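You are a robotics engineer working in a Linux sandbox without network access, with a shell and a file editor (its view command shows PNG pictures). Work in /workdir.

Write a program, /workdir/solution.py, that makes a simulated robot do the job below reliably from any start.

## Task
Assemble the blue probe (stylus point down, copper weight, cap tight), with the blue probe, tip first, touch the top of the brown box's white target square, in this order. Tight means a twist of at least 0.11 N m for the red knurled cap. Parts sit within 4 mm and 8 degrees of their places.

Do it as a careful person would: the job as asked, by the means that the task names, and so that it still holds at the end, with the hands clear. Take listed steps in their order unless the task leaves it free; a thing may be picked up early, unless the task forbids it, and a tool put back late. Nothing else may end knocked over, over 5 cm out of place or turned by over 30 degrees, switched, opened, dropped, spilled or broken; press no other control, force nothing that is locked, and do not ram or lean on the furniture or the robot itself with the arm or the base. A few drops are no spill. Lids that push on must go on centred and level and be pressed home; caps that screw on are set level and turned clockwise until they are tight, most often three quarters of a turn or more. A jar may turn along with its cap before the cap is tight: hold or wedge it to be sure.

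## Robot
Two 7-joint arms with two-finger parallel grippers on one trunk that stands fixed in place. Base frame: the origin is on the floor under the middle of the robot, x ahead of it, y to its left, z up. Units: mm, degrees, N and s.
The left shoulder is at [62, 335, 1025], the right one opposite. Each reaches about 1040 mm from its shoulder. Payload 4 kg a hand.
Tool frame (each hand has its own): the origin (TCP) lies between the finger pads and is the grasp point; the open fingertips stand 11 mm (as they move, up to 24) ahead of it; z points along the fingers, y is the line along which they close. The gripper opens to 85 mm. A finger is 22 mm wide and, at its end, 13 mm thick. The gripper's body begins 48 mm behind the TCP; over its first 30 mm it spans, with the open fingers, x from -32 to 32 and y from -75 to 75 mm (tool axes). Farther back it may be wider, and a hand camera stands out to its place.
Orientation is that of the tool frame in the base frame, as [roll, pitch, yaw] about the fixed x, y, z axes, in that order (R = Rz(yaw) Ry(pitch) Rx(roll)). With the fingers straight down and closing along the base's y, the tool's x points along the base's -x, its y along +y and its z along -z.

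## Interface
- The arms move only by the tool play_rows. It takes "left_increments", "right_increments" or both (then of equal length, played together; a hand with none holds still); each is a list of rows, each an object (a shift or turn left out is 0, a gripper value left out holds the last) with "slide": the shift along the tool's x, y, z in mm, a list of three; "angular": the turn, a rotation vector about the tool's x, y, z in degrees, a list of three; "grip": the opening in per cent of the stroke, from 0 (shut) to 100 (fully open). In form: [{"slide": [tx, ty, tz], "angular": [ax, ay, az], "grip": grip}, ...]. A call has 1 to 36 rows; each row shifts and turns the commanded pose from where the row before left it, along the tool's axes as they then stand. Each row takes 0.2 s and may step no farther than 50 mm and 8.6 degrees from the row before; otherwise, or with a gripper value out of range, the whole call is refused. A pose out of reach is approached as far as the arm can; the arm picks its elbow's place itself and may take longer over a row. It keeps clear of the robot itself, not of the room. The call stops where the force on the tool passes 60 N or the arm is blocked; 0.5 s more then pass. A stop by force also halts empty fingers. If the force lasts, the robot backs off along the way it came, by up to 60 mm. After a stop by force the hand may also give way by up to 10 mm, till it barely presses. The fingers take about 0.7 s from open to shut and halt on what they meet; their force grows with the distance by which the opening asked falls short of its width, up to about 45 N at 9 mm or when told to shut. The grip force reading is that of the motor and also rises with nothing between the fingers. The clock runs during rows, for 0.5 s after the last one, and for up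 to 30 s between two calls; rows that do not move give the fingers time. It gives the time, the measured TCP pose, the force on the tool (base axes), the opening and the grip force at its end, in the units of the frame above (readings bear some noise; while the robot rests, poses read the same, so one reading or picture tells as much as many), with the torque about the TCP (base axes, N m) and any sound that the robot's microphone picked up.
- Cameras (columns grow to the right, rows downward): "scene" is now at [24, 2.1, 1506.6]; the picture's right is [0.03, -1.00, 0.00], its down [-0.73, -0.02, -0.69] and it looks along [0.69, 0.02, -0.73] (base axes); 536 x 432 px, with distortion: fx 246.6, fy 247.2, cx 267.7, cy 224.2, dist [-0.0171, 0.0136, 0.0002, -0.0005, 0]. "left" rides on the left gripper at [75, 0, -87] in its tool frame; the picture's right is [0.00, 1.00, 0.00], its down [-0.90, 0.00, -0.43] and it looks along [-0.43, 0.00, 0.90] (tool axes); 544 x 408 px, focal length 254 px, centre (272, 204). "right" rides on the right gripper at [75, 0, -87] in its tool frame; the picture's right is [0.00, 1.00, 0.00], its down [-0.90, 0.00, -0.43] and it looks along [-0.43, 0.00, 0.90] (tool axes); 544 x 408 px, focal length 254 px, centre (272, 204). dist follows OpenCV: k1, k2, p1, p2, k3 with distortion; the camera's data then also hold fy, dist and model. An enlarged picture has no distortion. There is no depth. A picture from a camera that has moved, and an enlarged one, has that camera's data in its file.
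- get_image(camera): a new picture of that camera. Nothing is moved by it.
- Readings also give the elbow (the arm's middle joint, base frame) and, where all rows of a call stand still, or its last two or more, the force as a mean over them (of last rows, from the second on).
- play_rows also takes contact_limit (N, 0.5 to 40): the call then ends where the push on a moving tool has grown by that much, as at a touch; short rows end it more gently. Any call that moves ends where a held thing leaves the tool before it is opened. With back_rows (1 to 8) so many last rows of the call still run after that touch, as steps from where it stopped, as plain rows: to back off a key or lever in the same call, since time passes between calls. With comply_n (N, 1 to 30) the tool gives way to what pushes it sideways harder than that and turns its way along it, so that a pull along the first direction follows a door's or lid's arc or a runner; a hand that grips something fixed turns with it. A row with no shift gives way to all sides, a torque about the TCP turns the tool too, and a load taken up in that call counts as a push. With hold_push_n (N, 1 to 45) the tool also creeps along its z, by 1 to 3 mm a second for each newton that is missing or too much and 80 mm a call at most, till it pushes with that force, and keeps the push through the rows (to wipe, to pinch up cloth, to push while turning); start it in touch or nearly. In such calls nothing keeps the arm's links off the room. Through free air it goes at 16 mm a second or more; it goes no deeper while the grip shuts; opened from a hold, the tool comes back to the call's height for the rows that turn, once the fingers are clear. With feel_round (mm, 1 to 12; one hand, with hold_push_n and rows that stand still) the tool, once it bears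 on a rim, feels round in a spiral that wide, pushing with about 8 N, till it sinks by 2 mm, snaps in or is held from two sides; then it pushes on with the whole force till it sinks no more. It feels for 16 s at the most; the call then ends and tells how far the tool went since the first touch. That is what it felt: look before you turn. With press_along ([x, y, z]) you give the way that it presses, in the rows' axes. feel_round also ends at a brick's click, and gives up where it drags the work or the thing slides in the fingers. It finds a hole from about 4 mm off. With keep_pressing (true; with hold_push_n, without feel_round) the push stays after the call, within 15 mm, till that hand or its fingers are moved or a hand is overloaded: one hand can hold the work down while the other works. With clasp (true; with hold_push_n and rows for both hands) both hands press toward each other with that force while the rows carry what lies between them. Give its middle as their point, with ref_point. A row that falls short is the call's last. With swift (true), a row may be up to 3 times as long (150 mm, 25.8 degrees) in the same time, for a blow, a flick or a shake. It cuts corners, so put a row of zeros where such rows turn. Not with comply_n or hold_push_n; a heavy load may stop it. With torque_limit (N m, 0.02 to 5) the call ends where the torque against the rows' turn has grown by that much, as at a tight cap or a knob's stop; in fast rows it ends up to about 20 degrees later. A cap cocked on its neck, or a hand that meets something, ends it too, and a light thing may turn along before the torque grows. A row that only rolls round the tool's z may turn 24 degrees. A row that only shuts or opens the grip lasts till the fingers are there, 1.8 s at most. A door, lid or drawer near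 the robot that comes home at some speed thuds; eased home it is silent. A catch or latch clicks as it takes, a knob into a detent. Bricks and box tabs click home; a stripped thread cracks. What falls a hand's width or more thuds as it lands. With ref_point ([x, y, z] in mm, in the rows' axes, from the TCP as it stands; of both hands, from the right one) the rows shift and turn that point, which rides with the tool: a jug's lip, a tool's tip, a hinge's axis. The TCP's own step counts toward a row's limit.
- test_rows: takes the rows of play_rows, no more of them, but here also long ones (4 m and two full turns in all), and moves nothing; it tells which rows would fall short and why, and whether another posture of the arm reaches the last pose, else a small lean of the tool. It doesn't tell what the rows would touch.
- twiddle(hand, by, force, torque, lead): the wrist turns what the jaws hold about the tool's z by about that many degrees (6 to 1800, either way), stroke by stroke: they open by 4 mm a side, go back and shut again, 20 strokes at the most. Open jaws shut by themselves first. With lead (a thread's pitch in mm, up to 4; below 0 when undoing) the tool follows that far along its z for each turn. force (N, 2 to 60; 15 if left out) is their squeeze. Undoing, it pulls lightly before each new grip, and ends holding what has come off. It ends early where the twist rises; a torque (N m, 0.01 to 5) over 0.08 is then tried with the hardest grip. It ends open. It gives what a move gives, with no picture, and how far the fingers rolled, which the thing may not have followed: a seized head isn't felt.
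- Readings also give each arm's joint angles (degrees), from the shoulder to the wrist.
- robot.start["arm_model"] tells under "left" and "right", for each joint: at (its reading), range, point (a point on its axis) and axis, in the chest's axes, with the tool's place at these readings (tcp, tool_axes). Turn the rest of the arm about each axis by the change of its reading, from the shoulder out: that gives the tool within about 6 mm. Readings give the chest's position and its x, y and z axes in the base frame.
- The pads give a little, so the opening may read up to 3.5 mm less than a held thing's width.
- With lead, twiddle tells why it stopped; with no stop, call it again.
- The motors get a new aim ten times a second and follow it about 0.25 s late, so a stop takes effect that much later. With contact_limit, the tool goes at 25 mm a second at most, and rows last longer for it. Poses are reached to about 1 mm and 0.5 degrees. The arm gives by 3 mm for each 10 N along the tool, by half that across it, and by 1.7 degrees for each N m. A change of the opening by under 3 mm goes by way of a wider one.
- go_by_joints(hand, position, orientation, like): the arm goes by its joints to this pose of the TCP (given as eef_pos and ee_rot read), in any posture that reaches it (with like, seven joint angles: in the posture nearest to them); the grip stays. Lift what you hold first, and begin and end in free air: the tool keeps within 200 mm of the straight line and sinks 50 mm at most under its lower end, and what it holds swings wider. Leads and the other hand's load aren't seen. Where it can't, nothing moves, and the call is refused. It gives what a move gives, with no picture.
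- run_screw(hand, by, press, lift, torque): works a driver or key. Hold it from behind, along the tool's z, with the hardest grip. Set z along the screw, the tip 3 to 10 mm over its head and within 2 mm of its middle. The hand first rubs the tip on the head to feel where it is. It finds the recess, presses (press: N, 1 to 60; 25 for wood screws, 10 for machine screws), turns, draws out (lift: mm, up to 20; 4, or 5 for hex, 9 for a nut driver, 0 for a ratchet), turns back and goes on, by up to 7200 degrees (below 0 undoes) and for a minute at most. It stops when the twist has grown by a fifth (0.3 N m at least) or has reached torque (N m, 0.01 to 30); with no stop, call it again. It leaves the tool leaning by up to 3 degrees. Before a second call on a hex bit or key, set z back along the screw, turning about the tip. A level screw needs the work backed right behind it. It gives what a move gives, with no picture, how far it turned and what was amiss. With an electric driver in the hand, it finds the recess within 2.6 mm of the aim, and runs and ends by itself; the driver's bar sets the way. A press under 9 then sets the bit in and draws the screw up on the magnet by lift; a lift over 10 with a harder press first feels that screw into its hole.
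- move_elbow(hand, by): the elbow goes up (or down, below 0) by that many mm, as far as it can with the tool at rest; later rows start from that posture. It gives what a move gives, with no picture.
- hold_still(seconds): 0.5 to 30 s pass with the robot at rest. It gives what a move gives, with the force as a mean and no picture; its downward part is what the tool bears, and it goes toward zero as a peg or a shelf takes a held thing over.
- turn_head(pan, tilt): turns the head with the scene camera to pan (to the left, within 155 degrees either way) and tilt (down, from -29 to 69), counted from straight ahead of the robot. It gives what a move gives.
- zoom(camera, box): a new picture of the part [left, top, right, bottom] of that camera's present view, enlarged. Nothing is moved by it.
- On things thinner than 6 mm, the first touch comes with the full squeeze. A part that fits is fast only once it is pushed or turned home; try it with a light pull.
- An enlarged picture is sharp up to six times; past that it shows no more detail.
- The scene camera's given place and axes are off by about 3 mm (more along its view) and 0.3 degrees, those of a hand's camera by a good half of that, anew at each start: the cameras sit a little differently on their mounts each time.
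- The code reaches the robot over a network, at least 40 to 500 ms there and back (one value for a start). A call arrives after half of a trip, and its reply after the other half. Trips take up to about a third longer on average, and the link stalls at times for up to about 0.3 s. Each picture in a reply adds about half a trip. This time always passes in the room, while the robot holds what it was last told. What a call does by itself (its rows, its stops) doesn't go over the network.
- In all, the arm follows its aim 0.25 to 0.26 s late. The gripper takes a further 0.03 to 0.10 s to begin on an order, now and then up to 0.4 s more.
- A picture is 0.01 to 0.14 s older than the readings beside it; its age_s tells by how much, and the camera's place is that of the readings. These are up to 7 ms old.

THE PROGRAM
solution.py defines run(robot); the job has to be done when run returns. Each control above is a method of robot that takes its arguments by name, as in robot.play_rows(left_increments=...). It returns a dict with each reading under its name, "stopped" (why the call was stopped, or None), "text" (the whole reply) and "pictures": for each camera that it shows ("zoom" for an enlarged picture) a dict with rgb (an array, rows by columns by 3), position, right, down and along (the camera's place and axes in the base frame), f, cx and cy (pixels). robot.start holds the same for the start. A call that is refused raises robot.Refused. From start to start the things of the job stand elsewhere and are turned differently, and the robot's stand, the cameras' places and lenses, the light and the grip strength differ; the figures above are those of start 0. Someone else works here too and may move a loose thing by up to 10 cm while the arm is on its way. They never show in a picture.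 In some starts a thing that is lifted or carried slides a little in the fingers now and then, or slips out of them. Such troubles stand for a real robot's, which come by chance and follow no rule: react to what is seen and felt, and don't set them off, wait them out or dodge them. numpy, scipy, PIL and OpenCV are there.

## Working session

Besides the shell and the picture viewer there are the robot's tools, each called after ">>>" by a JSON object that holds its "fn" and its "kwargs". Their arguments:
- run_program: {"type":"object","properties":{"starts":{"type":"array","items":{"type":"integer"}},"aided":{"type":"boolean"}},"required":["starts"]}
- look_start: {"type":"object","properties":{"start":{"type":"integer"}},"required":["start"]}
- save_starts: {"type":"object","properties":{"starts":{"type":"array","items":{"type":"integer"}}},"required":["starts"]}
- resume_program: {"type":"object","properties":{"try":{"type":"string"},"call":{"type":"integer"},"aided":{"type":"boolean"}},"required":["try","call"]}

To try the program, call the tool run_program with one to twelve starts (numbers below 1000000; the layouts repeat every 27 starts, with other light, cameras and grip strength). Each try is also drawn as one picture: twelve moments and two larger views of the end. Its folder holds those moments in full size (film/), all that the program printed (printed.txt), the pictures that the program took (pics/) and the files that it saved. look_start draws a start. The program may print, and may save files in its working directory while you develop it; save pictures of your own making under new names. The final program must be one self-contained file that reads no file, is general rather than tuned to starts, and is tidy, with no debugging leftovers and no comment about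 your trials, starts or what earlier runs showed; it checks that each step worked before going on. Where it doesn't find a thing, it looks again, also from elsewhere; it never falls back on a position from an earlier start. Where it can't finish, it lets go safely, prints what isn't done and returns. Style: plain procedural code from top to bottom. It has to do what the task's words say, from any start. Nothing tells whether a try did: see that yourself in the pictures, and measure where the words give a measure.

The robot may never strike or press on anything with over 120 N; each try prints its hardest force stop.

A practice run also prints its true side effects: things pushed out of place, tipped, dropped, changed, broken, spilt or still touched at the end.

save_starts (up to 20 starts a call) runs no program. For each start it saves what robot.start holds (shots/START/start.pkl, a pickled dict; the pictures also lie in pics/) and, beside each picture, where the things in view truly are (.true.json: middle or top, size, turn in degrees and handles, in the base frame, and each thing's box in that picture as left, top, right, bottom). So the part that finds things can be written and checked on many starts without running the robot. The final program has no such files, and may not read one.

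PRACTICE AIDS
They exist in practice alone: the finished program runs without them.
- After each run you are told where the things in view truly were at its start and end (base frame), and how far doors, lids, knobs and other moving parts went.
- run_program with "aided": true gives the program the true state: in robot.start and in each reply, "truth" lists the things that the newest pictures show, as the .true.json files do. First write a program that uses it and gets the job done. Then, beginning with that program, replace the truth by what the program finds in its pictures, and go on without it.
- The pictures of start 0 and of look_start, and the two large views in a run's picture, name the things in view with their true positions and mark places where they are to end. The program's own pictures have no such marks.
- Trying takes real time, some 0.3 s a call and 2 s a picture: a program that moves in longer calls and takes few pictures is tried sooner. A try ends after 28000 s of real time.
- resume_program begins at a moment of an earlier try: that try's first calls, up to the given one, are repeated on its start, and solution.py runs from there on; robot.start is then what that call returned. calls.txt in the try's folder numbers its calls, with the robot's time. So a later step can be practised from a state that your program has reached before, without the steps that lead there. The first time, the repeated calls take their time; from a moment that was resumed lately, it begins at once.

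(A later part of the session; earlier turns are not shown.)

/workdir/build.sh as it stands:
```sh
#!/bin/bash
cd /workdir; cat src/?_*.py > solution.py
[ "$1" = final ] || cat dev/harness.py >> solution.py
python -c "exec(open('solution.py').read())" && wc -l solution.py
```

```bash
cd /workdir && ./build.sh && cat src/a_shapes.py src/b_vision.py
```

```text
1358 solution.py
"""Assemble the blue probe and touch the white target square with its tip.

Units are mm, degrees and N. A "thing" is a dict with a shape, a place p and axes R;
the third axis of a part points to the end that is up once the probe is assembled.
"""
import cv2
import numpy as np
from scipy.spatial.transform import Rotation

UP = np.array([0.0, 0.0, 1.0])

# Shapes are made of round sections (z0, z1, r0, r1, colour), blocks (low corner, high
# corner, colour) and further visible rings (z, r). "grain" is their finest detail.
HEAD = [(-8, 7, 6.8, 6.8, 'steel'), (7, 8, 6.8, 5.9, None)]
BARREL = [(-28, 18, 12.85, 12.85, 'blue')]
STYLUS = dict(grain=0.8, rounds=[(-62, -55, 0.5, 2.5, None), (-55, -8, 2.5, 2.5, 'steel')] + HEAD)
RACKED_STYLUS = dict(grain=0.8, rounds=[(-36, -8, 2.5, 2.5, 'steel')] + HEAD)
WEIGHT = dict(grain=0.8, rounds=[(-14, -13, 5.9, 6.8, None), (-13, 13, 6.8, 6.8, 'copper'), (13, 14, 6.8, 5.9, None)])
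CAP = dict(grain=1.0, rings=[(-9.5, 11.6)], rounds=[(-9.5, 6.3, 15.6, 15.6, 'red'), (6.3, 9.6, 15.6, 12.8, None)])
OPEN_PROBE = dict(grain=1.2, rings=[(29, 8.7)],
                  rounds=[(-88, -83, 39.8, 39.8, None), (-83, -28, 18.9, 18.9, 'steel'),
                          (18, 28.2, 11.2, 11.2, None), (28.2, 29, 11.2, 10.5, None)] + BARREL)
CLOSED_PROBE = dict(grain=1.0,
                    rounds=[(-78, -71, 0.5, 2.5, None), (-71, -48, 2.5, 2.5, None),
                            (-48, -46, 6.5, 8.3, None), (-46, -28, 8.3, 8.3, None),
                            (18.5, 34.3, 15.6, 15.6, 'red'), (34.3, 37.6, 15.6, 12.8, None)] + BARREL)
BOX = dict(grain=2.5, blocks=[((-75, -55, -60), (75, 55, 0), 'brown')])
SQUARE = dict(grain=1.0, blocks=[((-12.5, -12.5, -5), (12.5, 12.5, 0), 'white')])

# Heights over the probe's origin: its mouth, and the cap's middle when set on and when tight.
MOUTH, CAP_SET, CAP_TIGHT = 29, 33, 28


# ---------------------------------------------------------------- geometry

def unit(v):
    return v / np.maximum(np.linalg.norm(v, axis=-1, keepdims=True), 1e-9)


def turn(vector):
    return Rotation.from_rotvec(vector, degrees=True).as_matrix()


def turn_between(R0, R1):
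    return Rotation.from_matrix(R0.T @ R1).as_rotvec(degrees=True)


def tilted(heading, tilt):
    """Axes whose z leans from straight up toward the heading."""
    return turn(UP * heading) @ turn([0, tilt, 0])


def project(pic, points):
    d = (points - pic['position']) @ pic['axes']
    return d[..., :2] / np.maximum(d[..., 2:], 1) * pic['f'] + pic['centre']


def point_at(pic, pixels, height):
    """Where the rays through these pixels meet a level plane."""
    rays = np.insert((pixels - pic['centre']) / pic['f'], 2, 1, axis=-1) @ pic['axes'].T
    return pic['position'] + rays * (height - pic['position'][2]) / np.minimum(rays[..., 2:], -0.05)


def within(shape, points, margin=0.0):
    x, y, z = np.moveaxis(points, -1, 0)
    hit = np.zeros(z.shape, bool)
    for z0, z1, r0, r1, _ in shape.get('rounds', ()):
        radius = np.interp(z, (z0, z1), (r0, r1))
        hit |= (z > z0 - margin) & (z < z1 + margin) & (np.hypot(x, y) < radius + margin)
    for low, high, _ in shape.get('blocks', ()):
        hit |= np.all((points > np.subtract(low, margin)) & (points < np.add(high, margin)), axis=-1)
    return hit


def outline(shape, eye):
    """Points on the edges that show from the eye, their directions, and coloured spots."""
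    step, curves = 2.2 * shape['grain'], []

    def ring(z, r, *paint):
        a = np.linspace(0, 2 * np.pi, int(6.3 * r / step) + 1, endpoint=False)
        curves.append((np.c_[r * np.cos(a), r * np.sin(a), z + 0 * a], np.c_[-np.sin(a), np.cos(a), 0 * a], *paint))

    def line(a, b, *paint):
        count = int(np.linalg.norm(b - a) / step) + 1
        share = (np.arange(count)[:, None] + 0.5) / count
        curves.append((a + share * (b - a), np.tile(unit(b - a), (count, 1)), *paint))

    rims = set()
    for z, r in shape.get('rings', ()):
        ring(z, r, None, None)
    for z0, z1, r0, r1, colour in shape.get('rounds', ()):
        paint = colour, UP * (z0 + z1) / 2
        for rim in {(z0, r0), (z1, r1)} - rims:
            ring(*rim, *paint)
            rims.add(rim)
        graze = (r0 + (r1 - r0) * (eye[2] - z0) / (z1 - z0)) / max(np.hypot(*eye[:2]), 1e-6)
        if abs(graze) < 1:
            for a in np.arctan2(eye[1], eye[0]) + np.arccos(graze) * np.array([-1, 1]):
                out = np.array([np.cos(a), np.sin(a), 0])
                line(r0 * out + z0 * UP, r1 * out + z1 * UP, *paint)
    for low, high, colour in shape.get('blocks', ()):
        corners = block_corners(low, high)
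        for i, j in ((i, i + k) for i in range(8) for k in (1, 2, 4) if not i & k):
            line(corners[i], corners[j], colour, corners.mean(axis=0))

    every = np.vstack([c[0] for c in curves])
    sight = every[:, None] + unit(eye - every)[:, None] * np.geomspace(0.5, 70, 14)[:, None]
    shows = ~within(shape, sight, -0.02).any(axis=1)
    spots = {}
    for (points, _, colour, middle), seen in zip(curves, np.split(shows, np.cumsum([len(c[0]) for c in curves]))):
        if colour and seen.any():
            spots.setdefault(colour, []).extend(0.7 * points[seen][::2] + 0.3 * middle)
    return every[shows], np.vstack([c[1] for c in curves])[shows], {c: np.array(s) for c, s in spots.items()}


def block_corners(low, high):
    return np.array([[x, y, z] for x in (low[0], high[0]) for y in (low[1], high[1]) for z in (low[2], high[2])], float)


# ---------------------------------------------------------------- reading pictures

def colour_maps(rgb):
    hue, saturation, value = cv2.split(cv2.cvtColor(rgb.astype(np.float32) / 255, cv2.COLOR_RGB2HSV))

    def ramp(x, no, yes):
        return np.clip((x - no) / (yes - no), 0, 1)

    def tint(middle, width, least):
        off = np.abs((hue - middle + 180) % 360 - 180)
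        return ramp(off, width + 6, width) * ramp(saturation, least - 0.12, least) * ramp(value, 0.06, 0.12)

    grey = ramp(saturation, 0.42, 0.28)
    return dict(red=tint(354, 12, 0.35), copper=tint(21, 9, 0.35), brown=tint(32, 12, 0.3),
                blue=tint(221, 14, 0.3), steel=grey, white=grey * ramp(value, 0.5, 0.7))


def white_balance(rgb):
    """Gains that make the darkest quarter of a picture, the black table and the shadows, grey."""
    pixels = cv2.blur(rgb, (5, 5)).reshape(-1, 3).astype(float)
    dark = pixels[pixels.max(axis=1) <= np.percentile(pixels.max(axis=1), 25)].mean(axis=0)
    return np.clip(dark.mean() / dark * [1, 1.02, 0.98], 0.8, 1.25)


def edge_tensor(rgb, blur):
    """Per pixel: the squared contrast, and its direction as a doubled angle."""
    image = cv2.GaussianBlur(np.sqrt(rgb.astype(np.float32) + 10), (0, 0), blur)
    gx, gy = (cv2.Sobel(image, cv2.CV_32F, *d, scale=blur / 8) for d in ((1, 0), (0, 1)))
    return np.dstack([(gx * gx + gy * gy).mean(axis=2), (gx * gx - gy * gy).mean(axis=2), 2 * (gx * gy).mean(axis=2)])


def sample(image, pixels):
    return cv2.remap(image, pixels.astype(np.float32), None, cv2.INTER_LINEAR)


def prepared(pic, mm_per_pixel, distance):
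    """The picture at about this scale, with its edge and colour maps."""
    scale = min(1, 2 ** (round(2 * np.log2(distance / pic['f'] / mm_per_pixel)) / 2))
    if scale not in pic['maps']:
        rgb, free = (cv2.resize(pic[k], None, fx=scale, fy=scale, interpolation=cv2.INTER_AREA) for k in ('rgb', 'free'))
        tensor = edge_tensor(rgb, 0.8) * free[..., None]
        sides = tensor / (tensor[..., :1] + 0.1 ** 2)
        pic['maps'][scale] = dict(free=free, tensor=tensor, sides=sides, colours=colour_maps(rgb))
    return dict(pic, f=pic['f'] * scale, centre=(pic['centre'] + 0.5) * scale - 0.5, **pic['maps'][scale])


def edges_in(pic, thing):
    """A thing's edge points (in its own axes), their pixels and normals, and its coloured spots."""
    p, R = thing['p'], thing['R']
    points, tangents, spots = outline(thing['shape'], (pic['position'] - p) @ R)
    pixels = project(pic, p + points @ R.T)
    along = unit(project(pic, p + (points + 0.1 * tangents) @ R.T) - pixels)
    return points, pixels, along[:, ::-1] * [1, -1], spots


def doubled(normals):
    return np.c_[normals[:, 0] ** 2 - normals[:, 1] ** 2, 2 * normals[:, 0] * normals[:, 1]]


def likeness(view, thing, places):
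    """How well edges and colours agree (0 to 1) with the thing put at each of these places."""
    points, _, normals, spots = edges_in(view, thing)
    origins = ((places - view['position']) @ view['axes']).astype(np.float32)

    def pixels_of(local):
        d = origins[:, None] + (local @ thing['R'].T @ view['axes']).astype(np.float32)
        return d[..., :2] * (np.float32(view['f']) / d[..., 2:]) + view['centre'].astype(np.float32)

    pixels = pixels_of(points)
    score = np.einsum('pnk,nk->p', sample(view['sides'], pixels)[..., 1:], doubled(normals))
    score /= np.maximum(sample(view['free'], pixels).sum(axis=1), 0.7 * len(points))
    for colour, local in spots.items():
        pixels = pixels_of(local)
        free = sample(view['free'], pixels)
        share = (sample(view['colours'][colour], pixels) * free).sum(axis=1) / (free.sum(axis=1) + 0.1)
        score *= np.minimum(1, share / 0.55)
    return score


def judge(pic, thing):
    view = prepared(pic, thing['shape']['grain'] / 2, np.linalg.norm(thing['p'] - pic['position']))
    return float(likeness(view, thing, thing['p'][None])[0])


def nearest_edges(pic, thing, reach):
    """For a thing's edge points: the edge in the picture that lies within this many mm."""
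    distance = np.linalg.norm(thing['p'] - pic['position'])
    view = prepared(pic, reach / 4, distance)
    points, pixels, normals, _ = edges_in(view, thing)
    mm = distance / view['f']
    steps = np.linspace(-1, 1, 25) * max(reach / mm, 2)
    tensor = sample(view['tensor'], pixels[:, None] + steps[:, None] * normals[:, None])
    across = np.sqrt(np.maximum(np.einsum('nsk,nk->ns', tensor[..., 1:], doubled(normals)), 0))
    peaks = (across[:, 1:-1] >= across[:, :-2]) & (across[:, 1:-1] > across[:, 2:])
    merit = peaks * across[:, 1:-1] / (across[:, 1:-1] + 0.3) * (1 - 0.7 * np.linspace(-1, 1, 25)[1:-1] ** 2)
    best, rows = merit.argmax(axis=1) + 1, np.arange(len(points))
    before, at, after = (across[rows, best + k] for k in (-1, 0, 1))
    offset = steps[best] + (steps[1] - steps[0]) * np.clip((after - before) / (4 * at - 2 * (before + after) + 1e-6), -1, 1)
    found = (pixels + offset[:, None] * normals - view['centre']) / view['f']
    return points, found, normals * distance, merit.max(axis=1) / len(points)


def adjust(arrange, spread, reaches):
    """Fit the values x so that the things in arrange(x), a list of (picture, thing), meet
    the pictures' edges. The spread tells how far each value may be from zero."""
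    spread = np.array(spread, float)
    x = np.zeros(len(spread))
    for reach in reaches:
        matches = [nearest_edges(pic, thing, reach) for pic, thing in arrange(x)]

        def misses(x):
            return np.concatenate([
                (((project(pic, thing['p'] + points @ thing['R'].T) - pic['centre']) / pic['f'] - found) * normals).sum(axis=1)
                for (pic, thing), (points, found, normals, _) in zip(arrange(x), matches)])

        miss, trust = misses(x), np.concatenate([m[3] for m in matches]) * 70 / reach ** 2
        slope = np.column_stack([(misses(x + 0.01 * e) - miss) / 0.01 for e in np.eye(len(x))])
        change = np.zeros(len(x))
        for _ in range(5):
            weighted = slope.T * trust / (1 + ((miss + slope @ change) / (reach / 3)) ** 2)
            change = -np.linalg.solve(weighted @ slope + np.diag(spread ** -2), weighted @ miss + x / spread ** 2)
        x += change
    return x


def refine(thing, pics, spread, reaches=(3, 3, 2, 1.5, 1), axes=np.eye(3)):
    """The thing fitted to the pictures. The spread bounds its shifts and turns along the axes."""
    def moved(x):
        return dict(thing, p=thing['p'] + axes @ x[:3], R=turn(axes @ x[3:]) @ thing['R'])

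    reaches = np.array(reaches) * thing['shape']['grain']
    x = adjust(lambda x: [(pic, moved(x)) for pic in pics], spread, reaches)
    return dict(moved(x), score=min(judge(pic, moved(x)) for pic in pics), surprise=np.sum((x / spread) ** 2))


def search(pic, rests, keep=5):
    """The best matches in a picture for a thing that rests in one of the given ways."""
    guesses = []
    for rest in rests:
        shape, height = rest['shape'], rest['p'][2]
        view = prepared(pic, shape['grain'] * 1.3, np.linalg.norm(point_at(pic, middle_of(pic), height) - pic['position']))
        pixels = seeds(view, shape)
        cells = (pixels * 5 / view['f']).astype(int) @ [1, 1000]
        for cell in np.unique(cells):
            places = point_at(view, pixels[cells == cell], height)
            score = likeness(view, dict(rest, p=places.mean(axis=0)), places)
            guesses.append(dict(rest, p=places[score.argmax()], score=score.max()))
    guesses.sort(key=lambda g: -g['score'])
    fits = [refine(g, [pic], g['spread']) for g in guesses[:keep]]
    return sorted(fits, key=lambda g: -g['score'])


def middle_of(pic):
    return np.array(pic['rgb'].shape[1::-1]) / 2


def seeds(view, shape):
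    """Pixels at which it is worth trying the shape: its colour, with edges near by."""
    colour = [part[-1] for part in shape.get('rounds', shape.get('blocks')) if part[-1]][-1]
    likely = cv2.blur(view['colours'][colour], (5, 5)) > 0.3
    if colour == 'steel':
        likely &= cv2.blur(view['sides'][..., 0], (15, 15)) > 0.25
    return np.argwhere(likely[::2, ::2])[:, ::-1] * 2.0


def ways_to_rest(name, table):
    """The ways in which a thing may stand or lie, in groups, the likeliest group first."""
    def rests(shape, heights, headings, tilt, sway, give=0.5):
        return [dict(shape=shape, p=UP * (table + h), R=tilted(a, tilt), spread=(9, 9, give, sway, sway, 15))
                for h in heights for a in headings]

    def levels(height):
        return [height, height + 30, height + 60]       # on the table, the rack or the box

    if name == 'stylus':
        return [rests(RACKED_STYLUS, [66], [0], 0, 4), rests(STYLUS, levels(7.5), range(0, 360, 6), 83, 4)]
    if name == 'weight':
        return [rests(WEIGHT, levels(14), [0], 0, 1) + rests(WEIGHT, levels(6.8), range(0, 180, 15), 90, 2)]
    if name == 'cap':
        return [rests(CAP, levels(9.5), [0], 0, 1) + rests(CAP, [120], [0], 0, 3, 3)
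                + rests(CAP, levels(9.5), [0], 180, 1) + rests(CAP, [15.6], range(0, 360, 15), 90, 2)]
    if name == 'stand':
        return [rests(OPEN_PROBE, [88], [0], 0, 0.1)]
    if name == 'probe':
        return [rests(CLOSED_PROBE, levels(14.3), range(0, 360, 6), 86, 4)]
    if name == 'box':
        return [rests(BOX, [60], range(0, 180, 5), 0, 0.1)]
    return [rests(SQUARE, [66], range(0, 90, 10), 0, 8, 2)]
```

```bash
cd /workdir && cat src/c_motion.py src/d_look.py
```

```text
# ---------------------------------------------------------------- moving the arms

SIDE = dict(left=1, right=-1)
SHOULDERS = dict(left=(62, 335, 1025), right=(62, -335, 1025))
READINGS = {}           # the newest readings
AIM = {}                # per hand: the commanded pose, from which rows count
HELD = {}               # per hand: the thing in its fingers, in tool axes
WORLD = {}              # the things as last seen, and the table's height


class Setback(Exception):
    """A step did not work out."""


def frame(heading, tilt):
    """Tool axes: the camera toward the heading, the fingers raised toward it from straight down."""
    return tilted(heading, -tilt) @ np.diag([1.0, -1.0, -1.0])


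def tool_pose(hand):
    return (np.array(READINGS[hand + '_eef_pos'], float),
            Rotation.from_euler('xyz', READINGS[hand + '_ee_rot'], degrees=True).as_matrix())


def gap(hand):
    return READINGS[hand + '_finger_gap']


def other(hand):
    return 'left' if hand == 'right' else 'right'


def finger_reach(opening):
    return 23.5 - 12.5 * (max(opening, 0) / 85) ** 2.3


def hand_blocks(opening):
    """The hand as blocks in tool axes: both fingers with their links, then the body."""
    y = opening / 2
    finger = [((-11, y, -15), (11, y + 13, finger_reach(opening))),
              ((-18, y, -80), (18, y + 30, -15)), ((-14, 40, -95), (14, 75, -35))]
    mirrored = [((a[0], -b[1], a[2]), (b[0], -a[1], b[2])) for a, b in finger]
    return finger + mirrored + [((-20, -42, -105), (20, 42, -48)), ((-55, -18, -122), (100, 20, -85)),
                                ((-44, -44, -350), (44, 44, -105)), ((35, -45, -168), (78, 45, -140))]


def from_shoulder(hand, p, R):
    """The way from the shoulder to the wrist."""
    return p - 310 * R[:, 2] - SHOULDERS[hand]


def posture(hand, p, R):
    """How strained the arm is at a pose, and its joint angles there with the elbow up."""
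    upper, fore, side = 420, 314, SIDE[hand]
    way = from_shoulder(hand, p, R)
    span = np.linalg.norm(way)
    if not 255 < span < 728:
        return np.inf, None
    bearing = np.degrees(np.arctan2(way[1], way[0]))
    shoulder = 90 - np.degrees(np.arcsin(way[2] / span) + np.arccos((upper ** 2 + span ** 2 - fore ** 2) / (2 * upper * span)))
    elbow = 180 - np.degrees(np.arccos((upper ** 2 + fore ** 2 - span ** 2) / (2 * upper * fore)))
    wrist = tilted(bearing, shoulder + elbow).T @ R @ np.diag([-1, -1, 1])
    roll, bend, spin = np.degrees([np.arctan2(wrist[1, 2], wrist[0, 2]), np.arccos(np.clip(wrist[2, 2], -1, 1)),
                                   np.arctan2(wrist[2, 1], -wrist[2, 0])])
    if abs(roll) > 90:
        roll, bend, spin = roll % 360 - 180, -bend, spin % 360 - 180
    strain = ((max(span - 660, 0) / 35) ** 2 + (max(380 - span, 0) / 60) ** 2 + (max(-side * bearing - 30, 0) / 25) ** 2
              + (roll / 70) ** 2 + (bend / 105) ** 12 + (max(25 - abs(bend), 0) / 15) ** 2 + (spin / 130) ** 6)
    return strain, [-side * bearing, shoulder, 0, elbow, side * roll, bend, side * spin]


def eased(hand, p, R, pivot):
    """The pose, leant about the pivot just as far as it takes to be well within reach."""
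    way = from_shoulder(hand, p, R)
    axis = unit(np.cross(p - SHOULDERS[hand], UP)) * np.sign(np.linalg.norm(way) - 500)
    for angle in range(0, 61, 3):
        lean = turn(axis * angle)
        pose = pivot + lean @ (p - pivot), lean @ R
        if 320 < np.linalg.norm(from_shoulder(hand, *pose)) < 695:
            break
    return pose


def rows_to(hand, p, R, step):
    p0, R0 = AIM[hand]
    swing = turn_between(R0, R)
    count = int(max(np.linalg.norm(p - p0) / step, np.linalg.norm(swing) / 6)) + 1
    return [dict(slide=((p - p0) @ R0 @ turn(swing * i / count) / count).tolist(), angular=(swing / count).tolist())
            for i in range(count)]


def play(robot, hand, rows, **options):
    READINGS.update(robot.play_rows(**{hand + '_increments': rows}, **options))
    return READINGS['stopped']


def slide(robot, hand, p, R=None, step=30, **options):
    """A straight move. Returns True if the tool got there, False if it was stopped."""
    p0, R0 = AIM[hand]
    R = R0 if R is None else R
    rows = rows_to(hand, p, R, step)
    for first in range(0, len(rows), 36):
        if play(robot, hand, rows[first:first + 36], **options) or 'out of reach' in READINGS['text']:
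            here, axes = tool_pose(hand)
            way = unit(p - p0)
            on_line = p0 + way * ((here - p0) @ way)
            AIM[hand] = (on_line if np.linalg.norm(on_line - here) < 4 else here), (R if np.allclose(R, R0) else axes)
            return False
    AIM[hand] = p, R
    return True


def shift(robot, hand, by, **options):
    return slide(robot, hand, AIM[hand][0] + by, **options)


def grip(robot, hand, opening):
    play(robot, hand, [dict(grip=min(opening / 0.85, 100))])


def wait(robot):
    READINGS.update(robot.hold_still(seconds=0.5))


def press_down(robot, hand, force):
    """Bear straight down with this force for a second."""
    R = AIM[hand][1]
    play(robot, hand, [dict(slide=[0, 0, 0])] * 5, hold_push_n=force, press_along=(-UP @ R).tolist())
    AIM[hand] = tool_pose(hand)[0], R


def clear_height(hand, R):
    """The tool's height from which on the hand and its load pass over everything."""
    points = [block_corners(*block) for block in hand_blocks(0)]
    if hand in HELD:
        points.append(HELD[hand]['p'] + HELD[hand]['R'][:, 2] * lower_end(HELD[hand]))
    return WORLD['table'] + 150 - (np.vstack(points) @ R[2]).min()


def lower_end(thing):
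    return thing['shape']['rounds'][0][0]


def above(hand, p, R, extra=0):
    over = np.array([p[0], p[1], max(p[2], clear_height(hand, R) + extra)])
    return eased(hand, over, R, over)


def glide(robot, hand, p, R, **options):
    if np.allclose(AIM[hand][0], p) and np.allclose(AIM[hand][1], R):
        return
    if not slide(robot, hand, p, R, **options):
        raise Setback(f'the {hand} hand was stopped: {READINGS["stopped"] or "out of reach"}')


def rise(robot, hand, extra=0):
    p, R = AIM[hand]
    if p[2] < clear_height(hand, R) + extra - 3:
        glide(robot, hand, *above(hand, p, R, extra))


def jump(robot, hand, p, R, halvings=2):
    """Go by the joints, in several hops if the arm finds no way in one."""
    like = posture(hand, p, R)[1]
    if like is None:
        raise Setback(f'the {hand} hand cannot reach there')
    try:
        READINGS.update(robot.go_by_joints(hand=hand, position=p.tolist(), like=[float(a) for a in like],
                                           orientation=Rotation.from_matrix(R).as_euler('xyz', degrees=True).tolist()))
    except robot.Refused:
        if not halvings:
            raise
        p0, R0 = AIM[hand]
        jump(robot, hand, *above(hand, (p0 + p) / 2, R0 @ turn(turn_between(R0, R) / 2), 60), halvings - 1)
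        jump(robot, hand, p, R, halvings - 1)
    AIM[hand] = tool_pose(hand) if READINGS['stopped'] else (p, R)
    if READINGS['stopped']:
        raise Setback(f'the {hand} arm was stopped: {READINGS["stopped"]}')


def go_over(robot, hand, p, R):
    """Up, across, and down to the clear height above a pose."""
    rise(robot, hand)
    goal = above(hand, p, R)
    like = posture(hand, *goal)[1]
    rows = rows_to(hand, *goal, 30)
    if (like is None or len(rows) > 36 or np.abs(np.subtract(like, READINGS[hand + '_joint angles'])).max() > 110
            or 'would fall short' in robot.test_rows(**{hand + '_increments': rows})['text']):
        rise(robot, hand, 60)
        jump(robot, hand, *above(hand, p, R, 60))
    glide(robot, hand, *goal)


def park(robot, hand):
    """High up at the side, out of the head camera's way."""
    p = np.array([274, 588 * SIDE[hand], 1150.0])
    if np.linalg.norm(AIM[hand][0] - p) > 5:
        rise(robot, hand, 60)
        jump(robot, hand, p, frame(50 * SIDE[hand], 0))


def settle(robot, hand, p):
    """Trim the tool's place till it stands over p."""
    for _ in range(4):
        miss = (p - tool_pose(hand)[0]) * [1, 1, 0]
        if np.linalg.norm(miss) < 0.7:
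            return
        shift(robot, hand, 0.7 * miss)


# ---------------------------------------------------------------- looking

CAMERAS = {}            # per camera: its wide view (for a hand: in tool axes), mounting error and gains
SURE = 0.45             # the likeness from which on a thing counts as seen


def camera_data(picture):
    return dict(rgb=picture['rgb'], f=picture['f'], centre=np.array([picture['cx'], picture['cy']]) - 0.5,
                position=np.array(picture['position'], float),
                axes=np.column_stack([picture['right'], picture['down'], picture['along']]))


def corrected(pic, error):
    return dict(pic, position=pic['position'] + pic['axes'] @ error[:3], axes=pic['axes'] @ turn(error[3:]))


def begin(robot):
    for store in (READINGS, AIM, HELD, WORLD, CAMERAS):
        store.clear()
    READINGS.update(robot.start)
    WORLD.update(table=800.0, trying=[], failed=[])
    for camera, picture in robot.start['pictures'].items():
        CAMERAS[camera] = dict(camera_data(picture), error=np.zeros(6), gains=white_balance(picture['rgb']))
    for hand in SIDE:
        p, R = AIM[hand] = tool_pose(hand)
        CAMERAS[hand].update(position=(CAMERAS[hand]['position'] - p) @ R, axes=R.T @ CAMERAS[hand]['axes'])


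def paint_over(mask, pixels, value):
    hull = cv2.convexHull(np.clip(pixels, -9000, 9000).astype(np.int32))
    cv2.fillConvexPoly(mask, hull, value)
    cv2.polylines(mask, [hull], True, value, 9)


def photograph(robot, camera, point, width, hide_hand=True):
    """An enlarged picture that spans this many mm round a point."""
    view = CAMERAS[camera]
    size = 2 * middle_of(view)
    if camera in SIDE:
        wait(robot)
        p, R = tool_pose(camera)
        view = dict(view, position=p + R @ view['position'], axes=R @ view['axes'])
    elif np.any(np.abs(project(view, point) / size - 0.5) > 0.4):
        x, y, z = point - view['position']
        robot.turn_head(pan=float(np.degrees(np.arctan2(y, x))), tilt=float(min(np.degrees(np.arctan2(-z, np.hypot(x, y))), 68)))
        view.update(camera_data(robot.get_image(camera=camera)['pictures'][camera]))
    span = size * np.clip(width * view['f'] / np.linalg.norm(point - view['position']) / size[0], 1 / 6, 1)
    corner = np.clip(project(view, point) - span / 2, 0, size - span)
    reply = robot.zoom(camera=camera, box=[int(round(v)) for v in (*corner, *(corner + span))])
    pic = camera_data(reply['pictures']['zoom'])
    if camera in SIDE:
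        pic.update(position=view['position'], axes=view['axes'])
    pic = corrected(pic, view['error'])
    pic.update(rgb=np.clip(pic['rgb'] * view['gains'], 0, 255).astype(np.uint8),
               free=np.ones(pic['rgb'].shape[:2], np.float32), maps={})
    if camera in SIDE and hide_hand:
        for block in hand_blocks(gap(camera))[:7]:
            paint_over(pic['free'], project(pic, p + block_corners(*block) @ R.T), 0)
    return pic


def view_pose(hand, point, spin, tilt=0):
    """A pose from which the hand's camera sees the point; spins give views from different sides."""
    x, y, _ = from_shoulder(hand, point, np.eye(3))
    R = frame(np.degrees(np.arctan2(y, x)), tilt) @ turn(UP * spin)
    p, R = eased(hand, point - R[:, 2] * max(clear_height(hand, R) - point[2], 70), R, point)
    return p - R[:, 2] * max(clear_height(hand, R) - p[2], 0) / -R[2, 2], R


def nearer_hand(point):
    return min(SIDE, key=lambda hand: posture(hand, *view_pose(hand, point, 0))[0] - 1e-3 * SIDE[hand] * point[1])


def look_from_above(robot, hand, point, width, spin=0, tilt=0):
    park(robot, other(hand))
    if gap(hand) < 80:
        rise(robot, hand)
        grip(robot, hand, 85)
    go_over(robot, hand, *view_pose(hand, point, spin, tilt))
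    return photograph(robot, hand, point, width)


def survey(robot, point):
    for hand in SIDE:
        park(robot, hand)
    WORLD['survey'] = photograph(robot, 'scene', point, 540)
    return WORLD['survey']


def round_about(point, radius, count):
    return [point + turn(UP * 360 * i / count) @ [radius, 0, 0] for i in range(count)]


def pictures_near(robot, point, by_hand):
    """Pictures to search in: first of the point itself, then from elsewhere and further out."""
    point = np.array([point[0], point[1], WORLD['table'] + 30])
    yield survey(robot, point)
    if by_hand:
        yield look_from_above(robot, nearer_hand(point), point + 90 * UP, 330)
    for place in round_about(point, 300, 8):
        yield survey(robot, place)
    if by_hand:
        for place in round_about(WORLD['stand']['p'], 150, 6):
            yield look_from_above(robot, nearer_hand(place), place + 30 * UP, 330)


def matches_in(pic, name):
    """What looks like the named thing in a picture, the best first."""
    for rests in ways_to_rest(name, WORLD['table']):
        for thing in search(pic, rests):
            if thing['score'] > SURE and in_place(name, thing):
                yield thing


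def in_place(name, thing):
    """The square has to lie on the box, and the rest within the arms' field of work."""
    if name == 'square':
        return within(BOX, (thing['p'] - 10 * UP - WORLD['box']['p']) @ WORLD['box']['R'], 8)
    return name == 'stand' or np.linalg.norm(thing['p'] - WORLD['stand']['p']) < 450


def last_place(name):
    """Where a thing was last seen; failing that, the stand or the middle of the head camera's view."""
    for known in (name, 'stand'):
        if known in WORLD:
            return WORLD[known]['p']
    return point_at(CAMERAS['scene'], middle_of(CAMERAS['scene']), WORLD['table'])


def spot(robot, name):
    """Find a large thing with the head camera."""
    for pic in pictures_near(robot, last_place(name), False):
        thing = refine(WORLD[name], [pic], WORLD[name]['spread']) if name in WORLD else None
        if thing is None or thing['score'] < 0.6:
            thing = next(matches_in(pic, name), None)
        if thing:
            WORLD[name] = thing
            return thing
    raise Setback(f'the {name} is nowhere to be seen')


def triangulate(guess, first, second):
    """A thing found in the first picture, fitted to both; the first alone leaves its height open."""
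    def fit(rise, give):
        sight = guess['p'] - first['position']
        return refine(dict(guess, p=guess['p'] + sight * rise / sight[2]), [first, second], (5, 5, give) + guess['spread'][3:])

    thing = max((fit(rise, 2) for rise in (0, -5, 5, -12, 12, -30, 30, -60, 60)), key=lambda t: t['score'])
    rise = thing['p'][2] - guess['p'][2]
    level = 30 * round(rise / 30)
    return fit(level, 0.2) if abs(rise - level) < 4 and guess['spread'][2] < 1 else thing


def inspect(robot, name, point):
    """The exact pose of a thing near this point, seen from two sides, or None if it isn't there."""
    hand, guess, first = nearer_hand(point), None, None
    for spin in (-45, 45, -120, 120):
        pic = look_from_above(robot, hand, guess['p'] if guess else point, 150 if guess else 220, spin)
        thing = guess and triangulate(guess, first, pic)
        if thing and thing['score'] > SURE * 0.8:
            return dict(thing, views=[first, pic])
        found = next(matches_in(pic, name), None)
        if found:
            guess, first = found, pic
        elif spin > 0 and not guess:
            break
    return None


def locate(robot, name):
    """Search for a small thing and measure where it is."""
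    for pic in pictures_near(robot, last_place(name), True):
        tried = []
        for guess in matches_in(pic, name):
            pixel = project(pic, guess['p'])
            if all(np.linalg.norm(pixel - t) > 30 for t in tried):
                tried.append(pixel)
                thing = inspect(robot, name, guess['p'])
                if thing:
                    WORLD[name] = thing
                    return thing
    raise Setback(f'the {name} is nowhere to be seen')


def calibrate(robot):
    """Measure the probe in its stand with both hands, and with that how the cameras sit."""
    scene = CAMERAS['scene']
    guess = spot(robot, 'stand')
    shots = [(hand, look_from_above(robot, hand, guess['p'], 160, spin, tilt))
             for hand in SIDE for spin, tilt in ((-75, 0), (0, 40), (75, 0))]
    rough = [refine(guess, [pic], (9, 9, 1, 0.1, 0.1, 0.1), (8, 8, 5, 3, 2)) for _, pic in shots]
    start = np.median([t['p'] for t in rough], axis=0)

    def arrange(x):
        errors = dict(zip(SIDE, (x[3:9], x[9:])))
        return [(corrected(pic, errors[hand]), dict(guess, p=start + x[:3])) for hand, pic in shots]

    x = adjust(arrange, (9, 9, 1.5) + (2.5, 2.5, 2.5, 0.2, 0.2, 0.2) * 2, (6, 4, 3, 2, 1.5, 1, 1))
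    if np.median([judge(*pair) for pair in arrange(x)]) < SURE:
        del WORLD['stand']
        raise Setback('the probe does not show clearly to the hands')
    stand = WORLD['stand'] = dict(guess, p=start + x[:3])
    WORLD['table'] = stand['p'][2] - 88
    CAMERAS['left']['error'] += x[3:9]
    CAMERAS['right']['error'] += x[9:]
    scene['error'][:3] += (stand['p'] - guess['p']) @ scene['axes']
```

```bash
cd /workdir && cat src/e_handle.py
```

```text
# ---------------------------------------------------------------- choosing poses

# Per part: its width, how far down its axis the pads reach, how far ahead of the TCP its axis
# passes, the angles between fingers and axis at which it can be fitted, and the length of its fit.
GRIPS = dict(stylus=dict(shape=STYLUS, width=14, down_to=-3, ahead=17.5, angles=range(20, 101, 10), entry=11),
             weight=dict(shape=WEIGHT, width=14, down_to=-2, ahead=17.5, angles=range(20, 101, 10), entry=11),
             cap=dict(shape=CAP, width=31, down_to=-5, ahead=12, angles=range(0, 101, 10), entry=6.5),
             probe=dict(shape=CLOSED_PROBE, width=26, down_to=-9, ahead=12, angles=[85], entry=19))
CELL, FIELD = 2.0, 500  # the height maps' mesh, and how far they reach round the stand


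def dark_table(pic):
    rgb = cv2.blur(pic['rgb'], (3, 3)).astype(np.float32)
    brightness = rgb.max(axis=2)
    dark = (brightness < 1.9 * np.percentile(brightness, 20)) & (rgb.min(axis=2) > 0.55 * brightness - 5)
    return cv2.morphologyEx(dark.astype(np.float32), cv2.MORPH_CLOSE, np.ones((5, 5)))


def uncluttered(pic):
    """The pixels that show the dark table, or the brown floor and box."""
    brown = cv2.blur(colour_maps(pic['rgb'])['brown'], (9, 9)) > 0.3
    return np.maximum(dark_table(pic), cv2.morphologyEx(brown.astype(np.float32), cv2.MORPH_OPEN, np.ones((45, 45))))


def map_heights(target=None):
    """Height maps of what the hands must miss, each with a price for every point that dips in."""
    table, stand, box = WORLD['table'], WORLD['stand']['p'], WORLD['box']
    steps = np.arange(-FIELD, FIELD, CELL)
    ground = np.dstack([*np.meshgrid(stand[0] + steps, stand[1] + steps), np.full((len(steps),) * 2, table)])
    radius = np.linalg.norm((ground - stand)[..., :2], axis=-1)
    known = np.select([radius < 16, radius < 20, within(BOX, (ground + UP * 30 - box['p']) @ box['R'])],
                      [60 if WORLD.get('stand_empty') else 113, 60, 66])

    # Whatever else stands out from the table is taken to be as tall as the pictures allow.
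    levels, pic = np.arange(4, 37, 8), WORLD['survey']
    room = cv2.distanceTransform((sample(dark_table(pic), project(pic, ground)) > 0.5).astype(np.uint8), cv2.DIST_L2, 3)
    WORLD['room'] = list(zip(ground[::12, ::12].reshape(-1, 3), room[::12, ::12].ravel() * CELL))
    clutter = 1 - uncluttered(pic)
    solid = np.cumprod([sample(clutter, project(pic, ground + UP * h)) > 0.5 for h in levels], axis=0)
    for pic in target['views'] if target else ():
        empty = uncluttered(pic) * pic['free']
        paint_over(empty, edges_in(pic, target)[1], 1)
        solid *= [sample(empty, project(pic, ground + UP * h)) < 0.5 for h in levels]
    unknown = (solid * levels[:, None, None]).max(axis=0)

    def widened(heights, mm):
        kernel = cv2.getStructuringElement(cv2.MORPH_ELLIPSE, (2 * int(mm / CELL) + 1,) * 2)
        heights = cv2.dilate(heights.astype(np.float32), kernel)
        return table + heights + mm * (heights > 0)

    WORLD['heights'] = [(widened(known, 4), 3.0), (widened(known, 14), 0.02),
                        (widened(unknown, 2), 0.5), (widened(unknown, 6), 0.05)]


def hand_points(opening):
    points = []
    for low, high in hand_blocks(opening):
        mesh = 7 if high[2] > 0 else 14
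        grid = np.meshgrid(*(np.linspace(a, b, int((b - a) / mesh) + 2) for a, b in zip(low, high)))
        points.append(np.column_stack([g.ravel() for g in grid]))
    return np.vstack(points)


def effort(hand, p, R, points):
    """How awkward a pose is for the arm, how crowded it is there, and whether it has failed before."""
    strain = posture(hand, p, R)[0]
    if strain < np.inf:
        points = p + points @ R.T
        cells = (points - WORLD['stand']['p'] + FIELD)[:, :2] / CELL + 0.5
        column, row = np.clip(cells, 0, 2 * FIELD / CELL - 1).astype(int).T
        strain += sum(price * np.sum(points[:, 2] < heights[row, column]) for heights, price in WORLD['heights'])
        strain += sum(4 for h, q, Q in WORLD['failed'] if h == hand and np.linalg.norm(p - q) < 15 and np.trace(R.T @ Q) > 2.8)
    return strain


def upright_at(hand, goal, offset, angle, points):
    """The easiest pose that holds a part upright at the goal: (effort, p, R)."""
    poses = [(goal - R @ offset, R) for R in (frame(heading, angle) for heading in range(0, 360, 10))]
    return min(((effort(hand, p, R, points), p, R) for p, R in poses), key=lambda option: option[0])


def grip_offset(name, angle, ahead):
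    """Where a part's origin lies in tool axes when it is gripped at this angle."""
    c, s = np.cos(np.radians(angle)), np.sin(np.radians(angle))
    pad_end = (finger_reach(GRIPS[name]['width']) - 4 - ahead) * c + 7 * s + 4
    return UP * ahead - np.array([s, 0, -c]) * (GRIPS[name]['down_to'] + pad_end)


def openings(width):
    """The usual and a narrow opening for a part, with the hand's points and a price for each."""
    return [(width + spare, hand_points(width + spare), price) for spare, price in ((18, 0), (8, 2))]


def bite_above(radius, R):
    """How far the fingertips may pass a lying part's axis and stay above what it rests on."""
    room = radius - 1.5 - 7 * abs(R[2, 0]) - (radius + 18) * abs(R[2, 1])
    return (room - 4) / -R[2, 2] + 4


def grasps(name, thing, angle):
    """The poses that grip a part at this angle, and how far the fingertips pass its axis in each."""
    width, axis = GRIPS[name]['width'], thing['R'][:, 2]
    upright = abs(axis[2]) > 0.95
    for x, y, z in [UP] if upright else [axis, -axis] if name == 'weight' else [axis]:
        for spin in range(0, 360, 10):
            R = tilted(np.degrees(np.arctan2(y, x)), np.degrees(np.arccos(z))) @ frame(spin, angle)
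            if upright or R[2, 2] < -0.6:
                bite = min(finger_reach(width) - GRIPS[name]['ahead'], np.inf if upright else bite_above(width / 2, R))
                yield thing['p'] - R @ grip_offset(name, angle, finger_reach(width) - bite), R, bite


def plan_grasp(name, thing, goal, angles):
    """The easiest way to take a part such that it can go upright to the goal, if there is one:
    (the effort of the taking alone, hand, p, R, opening)."""
    options, choices = [], openings(GRIPS[name]['width'])
    for hand in SIDE:
        for angle in angles:
            later = upright_at(hand, goal, grip_offset(name, angle, GRIPS[name]['ahead']), angle, choices[0][1])[0]
            for p, R, bite in grasps(name, thing, angle):
                for opening, points, price in choices:
                    now = price + effort(hand, p, R, points) + max(5.5 - bite, 0) ** 3
                    options.append((now + later + (angle / 45) ** 2, now, hand, p, R, opening))
    return min(options, key=lambda option: option[0], default=[np.inf] * 2)[1:]


def plan_shift(name, thing):
    """The easiest way to take a lying part at all, across it anywhere or by its ends; as plan_grasp."""
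    radius, axis = GRIPS[name]['width'] / 2, thing['R'][:, 2]
    heading = np.degrees(np.arctan2(axis[1], axis[0]))
    holds = [(thing['p'] + axis * along, heading, 2 * radius) for along in dict(weight=(-10, 0, 10), probe=(-24, -12, 0)).get(name, [0])]
    if name in ('weight', 'cap'):
        holds += [(thing['p'] + np.cross(axis, UP) * aside, heading + 90, -2 * lower_end(thing)) for aside in (-6, 0, 6)]
    options = []
    for middle, heading, width in holds:
        for opening, points, price in openings(width):
            for R in (frame(heading + flip, tilt) for flip in (0, 180) for tilt in range(-30, 51, 10)):
                p = middle - R[:, 2] * (finger_reach(width) - min(bite_above(radius, R), 10))
                options += [(price + effort(hand, p, R, points), hand, p, R, opening) for hand in SIDE]
    return min(options, key=lambda option: option[0])


# ---------------------------------------------------------------- taking and placing

def in_tool_axes(hand, thing):
    p, R = tool_pose(hand)
    return dict(thing, p=(thing['p'] - p) @ R, R=R.T @ thing['R'])


def held_thing(hand):
    p, R = tool_pose(hand)
    return dict(HELD[hand], p=p + R @ HELD[hand]['p'], R=R @ HELD[hand]['R'])


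def held_angle(hand):
    x, _, z = HELD[hand]['R'][:, 2]
    return np.degrees(np.arctan2(x, -z))


def still_held(hand):
    return hand in HELD and gap(hand) > HELD[hand]['width'] - 4


def insist_held(hand):
    if not still_held(hand):
        raise Setback(f'the {HELD[hand]["name"]} has left the fingers')


def approach(robot, hand, p, R):
    """Go over a pose to work at, and note it, so that it can be shunned if the work fails."""
    WORLD['trying'] = [(hand, p, R)]
    go_over(robot, hand, p, R)


def lower_to(robot, hand, p, R):
    """Go down to a pose, giving up at a touch on the way."""
    if not slide(robot, hand, p, R, step=5, contact_limit=5):
        if np.linalg.norm(tool_pose(hand)[0] - p) > 3:
            raise Setback(f'the {hand} hand was stopped on its way down')
        shift(robot, hand, UP)


def close_on(robot, hand, name, opening):
    grip(robot, hand, 0)
    if not opening - 23 < gap(hand) < opening - 4:
        raise Setback(f'the fingers did not close on the {name}')


def take(robot, name, thing, hand, p, R, opening):
    """Grip a part at the planned pose, after a last look at it, and lift it."""
    park(robot, other(hand))
    approach(robot, hand, p, R)
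    grip(robot, hand, max(opening, 32))
    lower_to(robot, hand, p + UP * 30, R)
    now = refine(thing, [photograph(robot, hand, thing['p'], 110)], (2, 2, 0.3, 1, 1, 2))
    if now['score'] < SURE * 0.7 or np.linalg.norm(now['p'] - thing['p']) > 4:
        raise Setback(f'the {name} is no longer where it was')
    if opening < 32:
        grip(robot, hand, opening)
    p = p + now['p'] - thing['p']
    lower_to(robot, hand, p, R)
    settle(robot, hand, p)
    close_on(robot, hand, name, opening)

    # The closing fingers centre the part and square it to their pads.
    held = in_tool_axes(hand, now)
    x, y, z = held['R'][:, 2] * (np.sign(held['R'][0, 2]) if name == 'weight' else 1)
    axes = held['R'] if abs(y) > 0.7 else turn([0, np.degrees(np.arctan2(x, z)), 0])
    HELD[hand] = dict(name=name, shape=GRIPS[name]['shape'], p=held['p'] * [1, 0, 1], R=axes,
                      width=gap(hand), opening=opening, came_from=(now['p'], R @ axes))
    glide(robot, hand, AIM[hand][0] + UP * (20 - lower_end(HELD[hand]) / 2), R, step=8)


def lay_down(robot, hand, R):
    """Lay the held part on its side where the table has room, with the tool turned to R."""
    points, here = hand_points(HELD[hand]['opening']), AIM[hand][0]
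    options = []
    for place, room in WORLD['room']:
        if room > 25:
            p = place + UP * HELD[hand]['width'] / 2 - R @ HELD[hand]['p']
            options.append((effort(hand, p + UP * 3, R, points) + max(70 - room, 0) / 4 + np.linalg.norm(p - here) / 100, p))
    if not options:
        raise Setback('there is no room on the table')
    p = min(options, key=lambda option: option[0])[1]
    approach(robot, hand, p, R)
    lower_to(robot, hand, p + UP * 15, R)
    slide(robot, hand, p - UP * 3, step=2, contact_limit=3)
    WORLD[HELD[hand]['name']] = dict(p=p)
    let_go(robot, hand)


def pick_up(robot, name, thing, goal):
    """Take a part that has been located and is to go to the goal. Returns the hand that holds it.
    If it rests so that it can't be taken for that, it is only laid down better for the next try."""
    map_heights(thing)
    axis = thing['R'][:, 2]
    capsized, lying = name == 'cap' and axis[2] < -0.95, abs(axis[2]) <= 0.95
    cost, *grasp = plan_grasp(name, thing, goal, [50] if capsized else GRIPS[name]['angles'])
    shift_cost, *shift_grasp = plan_shift(name, thing) if lying else [np.inf]
    if min(cost, shift_cost) > 100:
        raise Setback(f'no hand can get at the {name}')
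    awkward = shift_cost + 8 < cost
    hand, p, R, opening = shift_grasp if awkward else grasp
    take(robot, name, thing, hand, p, R, opening)
    if capsized or awkward:
        lay_down(robot, hand, R @ turn([0, -85 * capsized, 0]))
        raise Setback(f'the {name} had to be laid down for a new grip')
    return hand


def check_grip(robot, hand):
    """Make sure that the part is still in the fingers, and measure how it sits: it may have sunk or swung."""
    pic = photograph(robot, hand, held_thing(hand)['p'], 4.5 * HELD[hand]['width'], hide_hand=False)
    insist_held(hand)
    thing, R = held_thing(hand), tool_pose(hand)[1]
    level = np.column_stack([np.cross(R[:, 1], UP), R[:, 1], UP])
    fits = []
    for sunk, swung in [(s, a) for s in (0, 4, 8, 12) for a in (0, -12, 12)]:
        start = dict(thing, p=thing['p'] - UP * sunk, R=turn(R[:, 1] * swung) @ thing['R'])
        fit = refine(start, [pic], (0.8, 0.5, 2 if sunk else 0.5, 0.5, 3, 0.5), (2, 2, 1.5, 1, 1), axes=level)
        fits.append(dict(fit, merit=fit['score'] - 0.02 * fit['surprise'] - 0.05 * sunk ** 0.4 - 0.008 * abs(swung)))
    best = max(fits, key=lambda fit: fit['merit'])
    if best['score'] > SURE * 0.5:
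        HELD[hand] = in_tool_axes(hand, best)


def pose_for(hand, place, axes):
    """The tool's pose that brings the held part to this place, with these axes."""
    R = axes @ HELD[hand]['R'].T
    return place - R @ HELD[hand]['p'], R


def carry_to(robot, hand, place, axes, hover):
    """Carry the held part till it hangs this far above a place. Returns the tool's place for it."""
    p, R = pose_for(hand, place, axes)
    approach(robot, hand, p, R)
    glide(robot, hand, p + UP * hover, R, step=10)
    check_grip(robot, hand)
    p, R = pose_for(hand, place, axes)
    glide(robot, hand, p + UP * hover, R, step=10)
    return p


def bring_over(robot, hand, goal, hover):
    """Carry the held part upright over the goal, from the side that suits the arm best."""
    rise(robot, hand)
    check_grip(robot, hand)
    R = upright_at(hand, goal, HELD[hand]['p'], held_angle(hand), hand_points(HELD[hand]['opening']))[2]
    return carry_to(robot, hand, goal, R @ turn([0, 180 - held_angle(hand), 0]), hover)


def fit_into(robot, hand, goal):
    """Lower the held part to the goal; where it bears on a rim, try the places round about.
    Returns False, with the part on the rim above the goal, if it goes in nowhere."""
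    name = HELD[hand]['name']
    entry = GRIPS[name]['entry']
    p = bring_over(robot, hand, goal, max(8 - lower_end(HELD[hand]) - 28 * (name == 'probe'), 20))
    for place in [p] + round_about(p, 1.7, 6) + round_about(p, 3.2, 12) + [p]:
        slide(robot, hand, place + UP * (entry + 3), step=5, contact_limit=4)
        insist_held(hand)
        if tool_pose(hand)[0][2] > p[2] + entry + 9:
            raise Setback(f'the {name} was stopped above its place')
        settle(robot, hand, place)
        shift(robot, hand, UP * (p[2] - 2 - AIM[hand][0][2]), step=1.5, contact_limit=4)
        insist_held(hand)
        if tool_pose(hand)[0][2] < p[2] + entry / 2:
            return True
    return False


def let_go(robot, hand):
    grip(robot, hand, HELD[hand]['opening'] if still_held(hand) else gap(hand) + 8)
    HELD.pop(hand, None)
    wait(robot)
    glide(robot, hand, AIM[hand][0] + UP * 35, AIM[hand][1], step=10)


def put_back(robot, hand):
    """Return the held part to where it was taken."""
    rise(robot, hand)
    check_grip(robot, hand)
    p = carry_to(robot, hand, *HELD[hand]['came_from'], 25 - lower_end(HELD[hand]) / 2)
    slide(robot, hand, p, step=4, contact_limit=4)
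    let_go(robot, hand)


def clear_away(robot, hand):
    """Empty the hand without dropping anything, and park it."""
    if still_held(hand):
        slide(robot, hand, np.append(AIM[hand][0][:2], WORLD['table']), step=5, contact_limit=4)
    elif hand in HELD:
        WORLD[HELD[hand]['name']] = dict(p=tool_pose(hand)[0])
        del HELD[hand]
    if hand in HELD or (READINGS[hand + '_finger_force'] > 8 and gap(hand) > 3):
        let_go(robot, hand)
    park(robot, hand)
```

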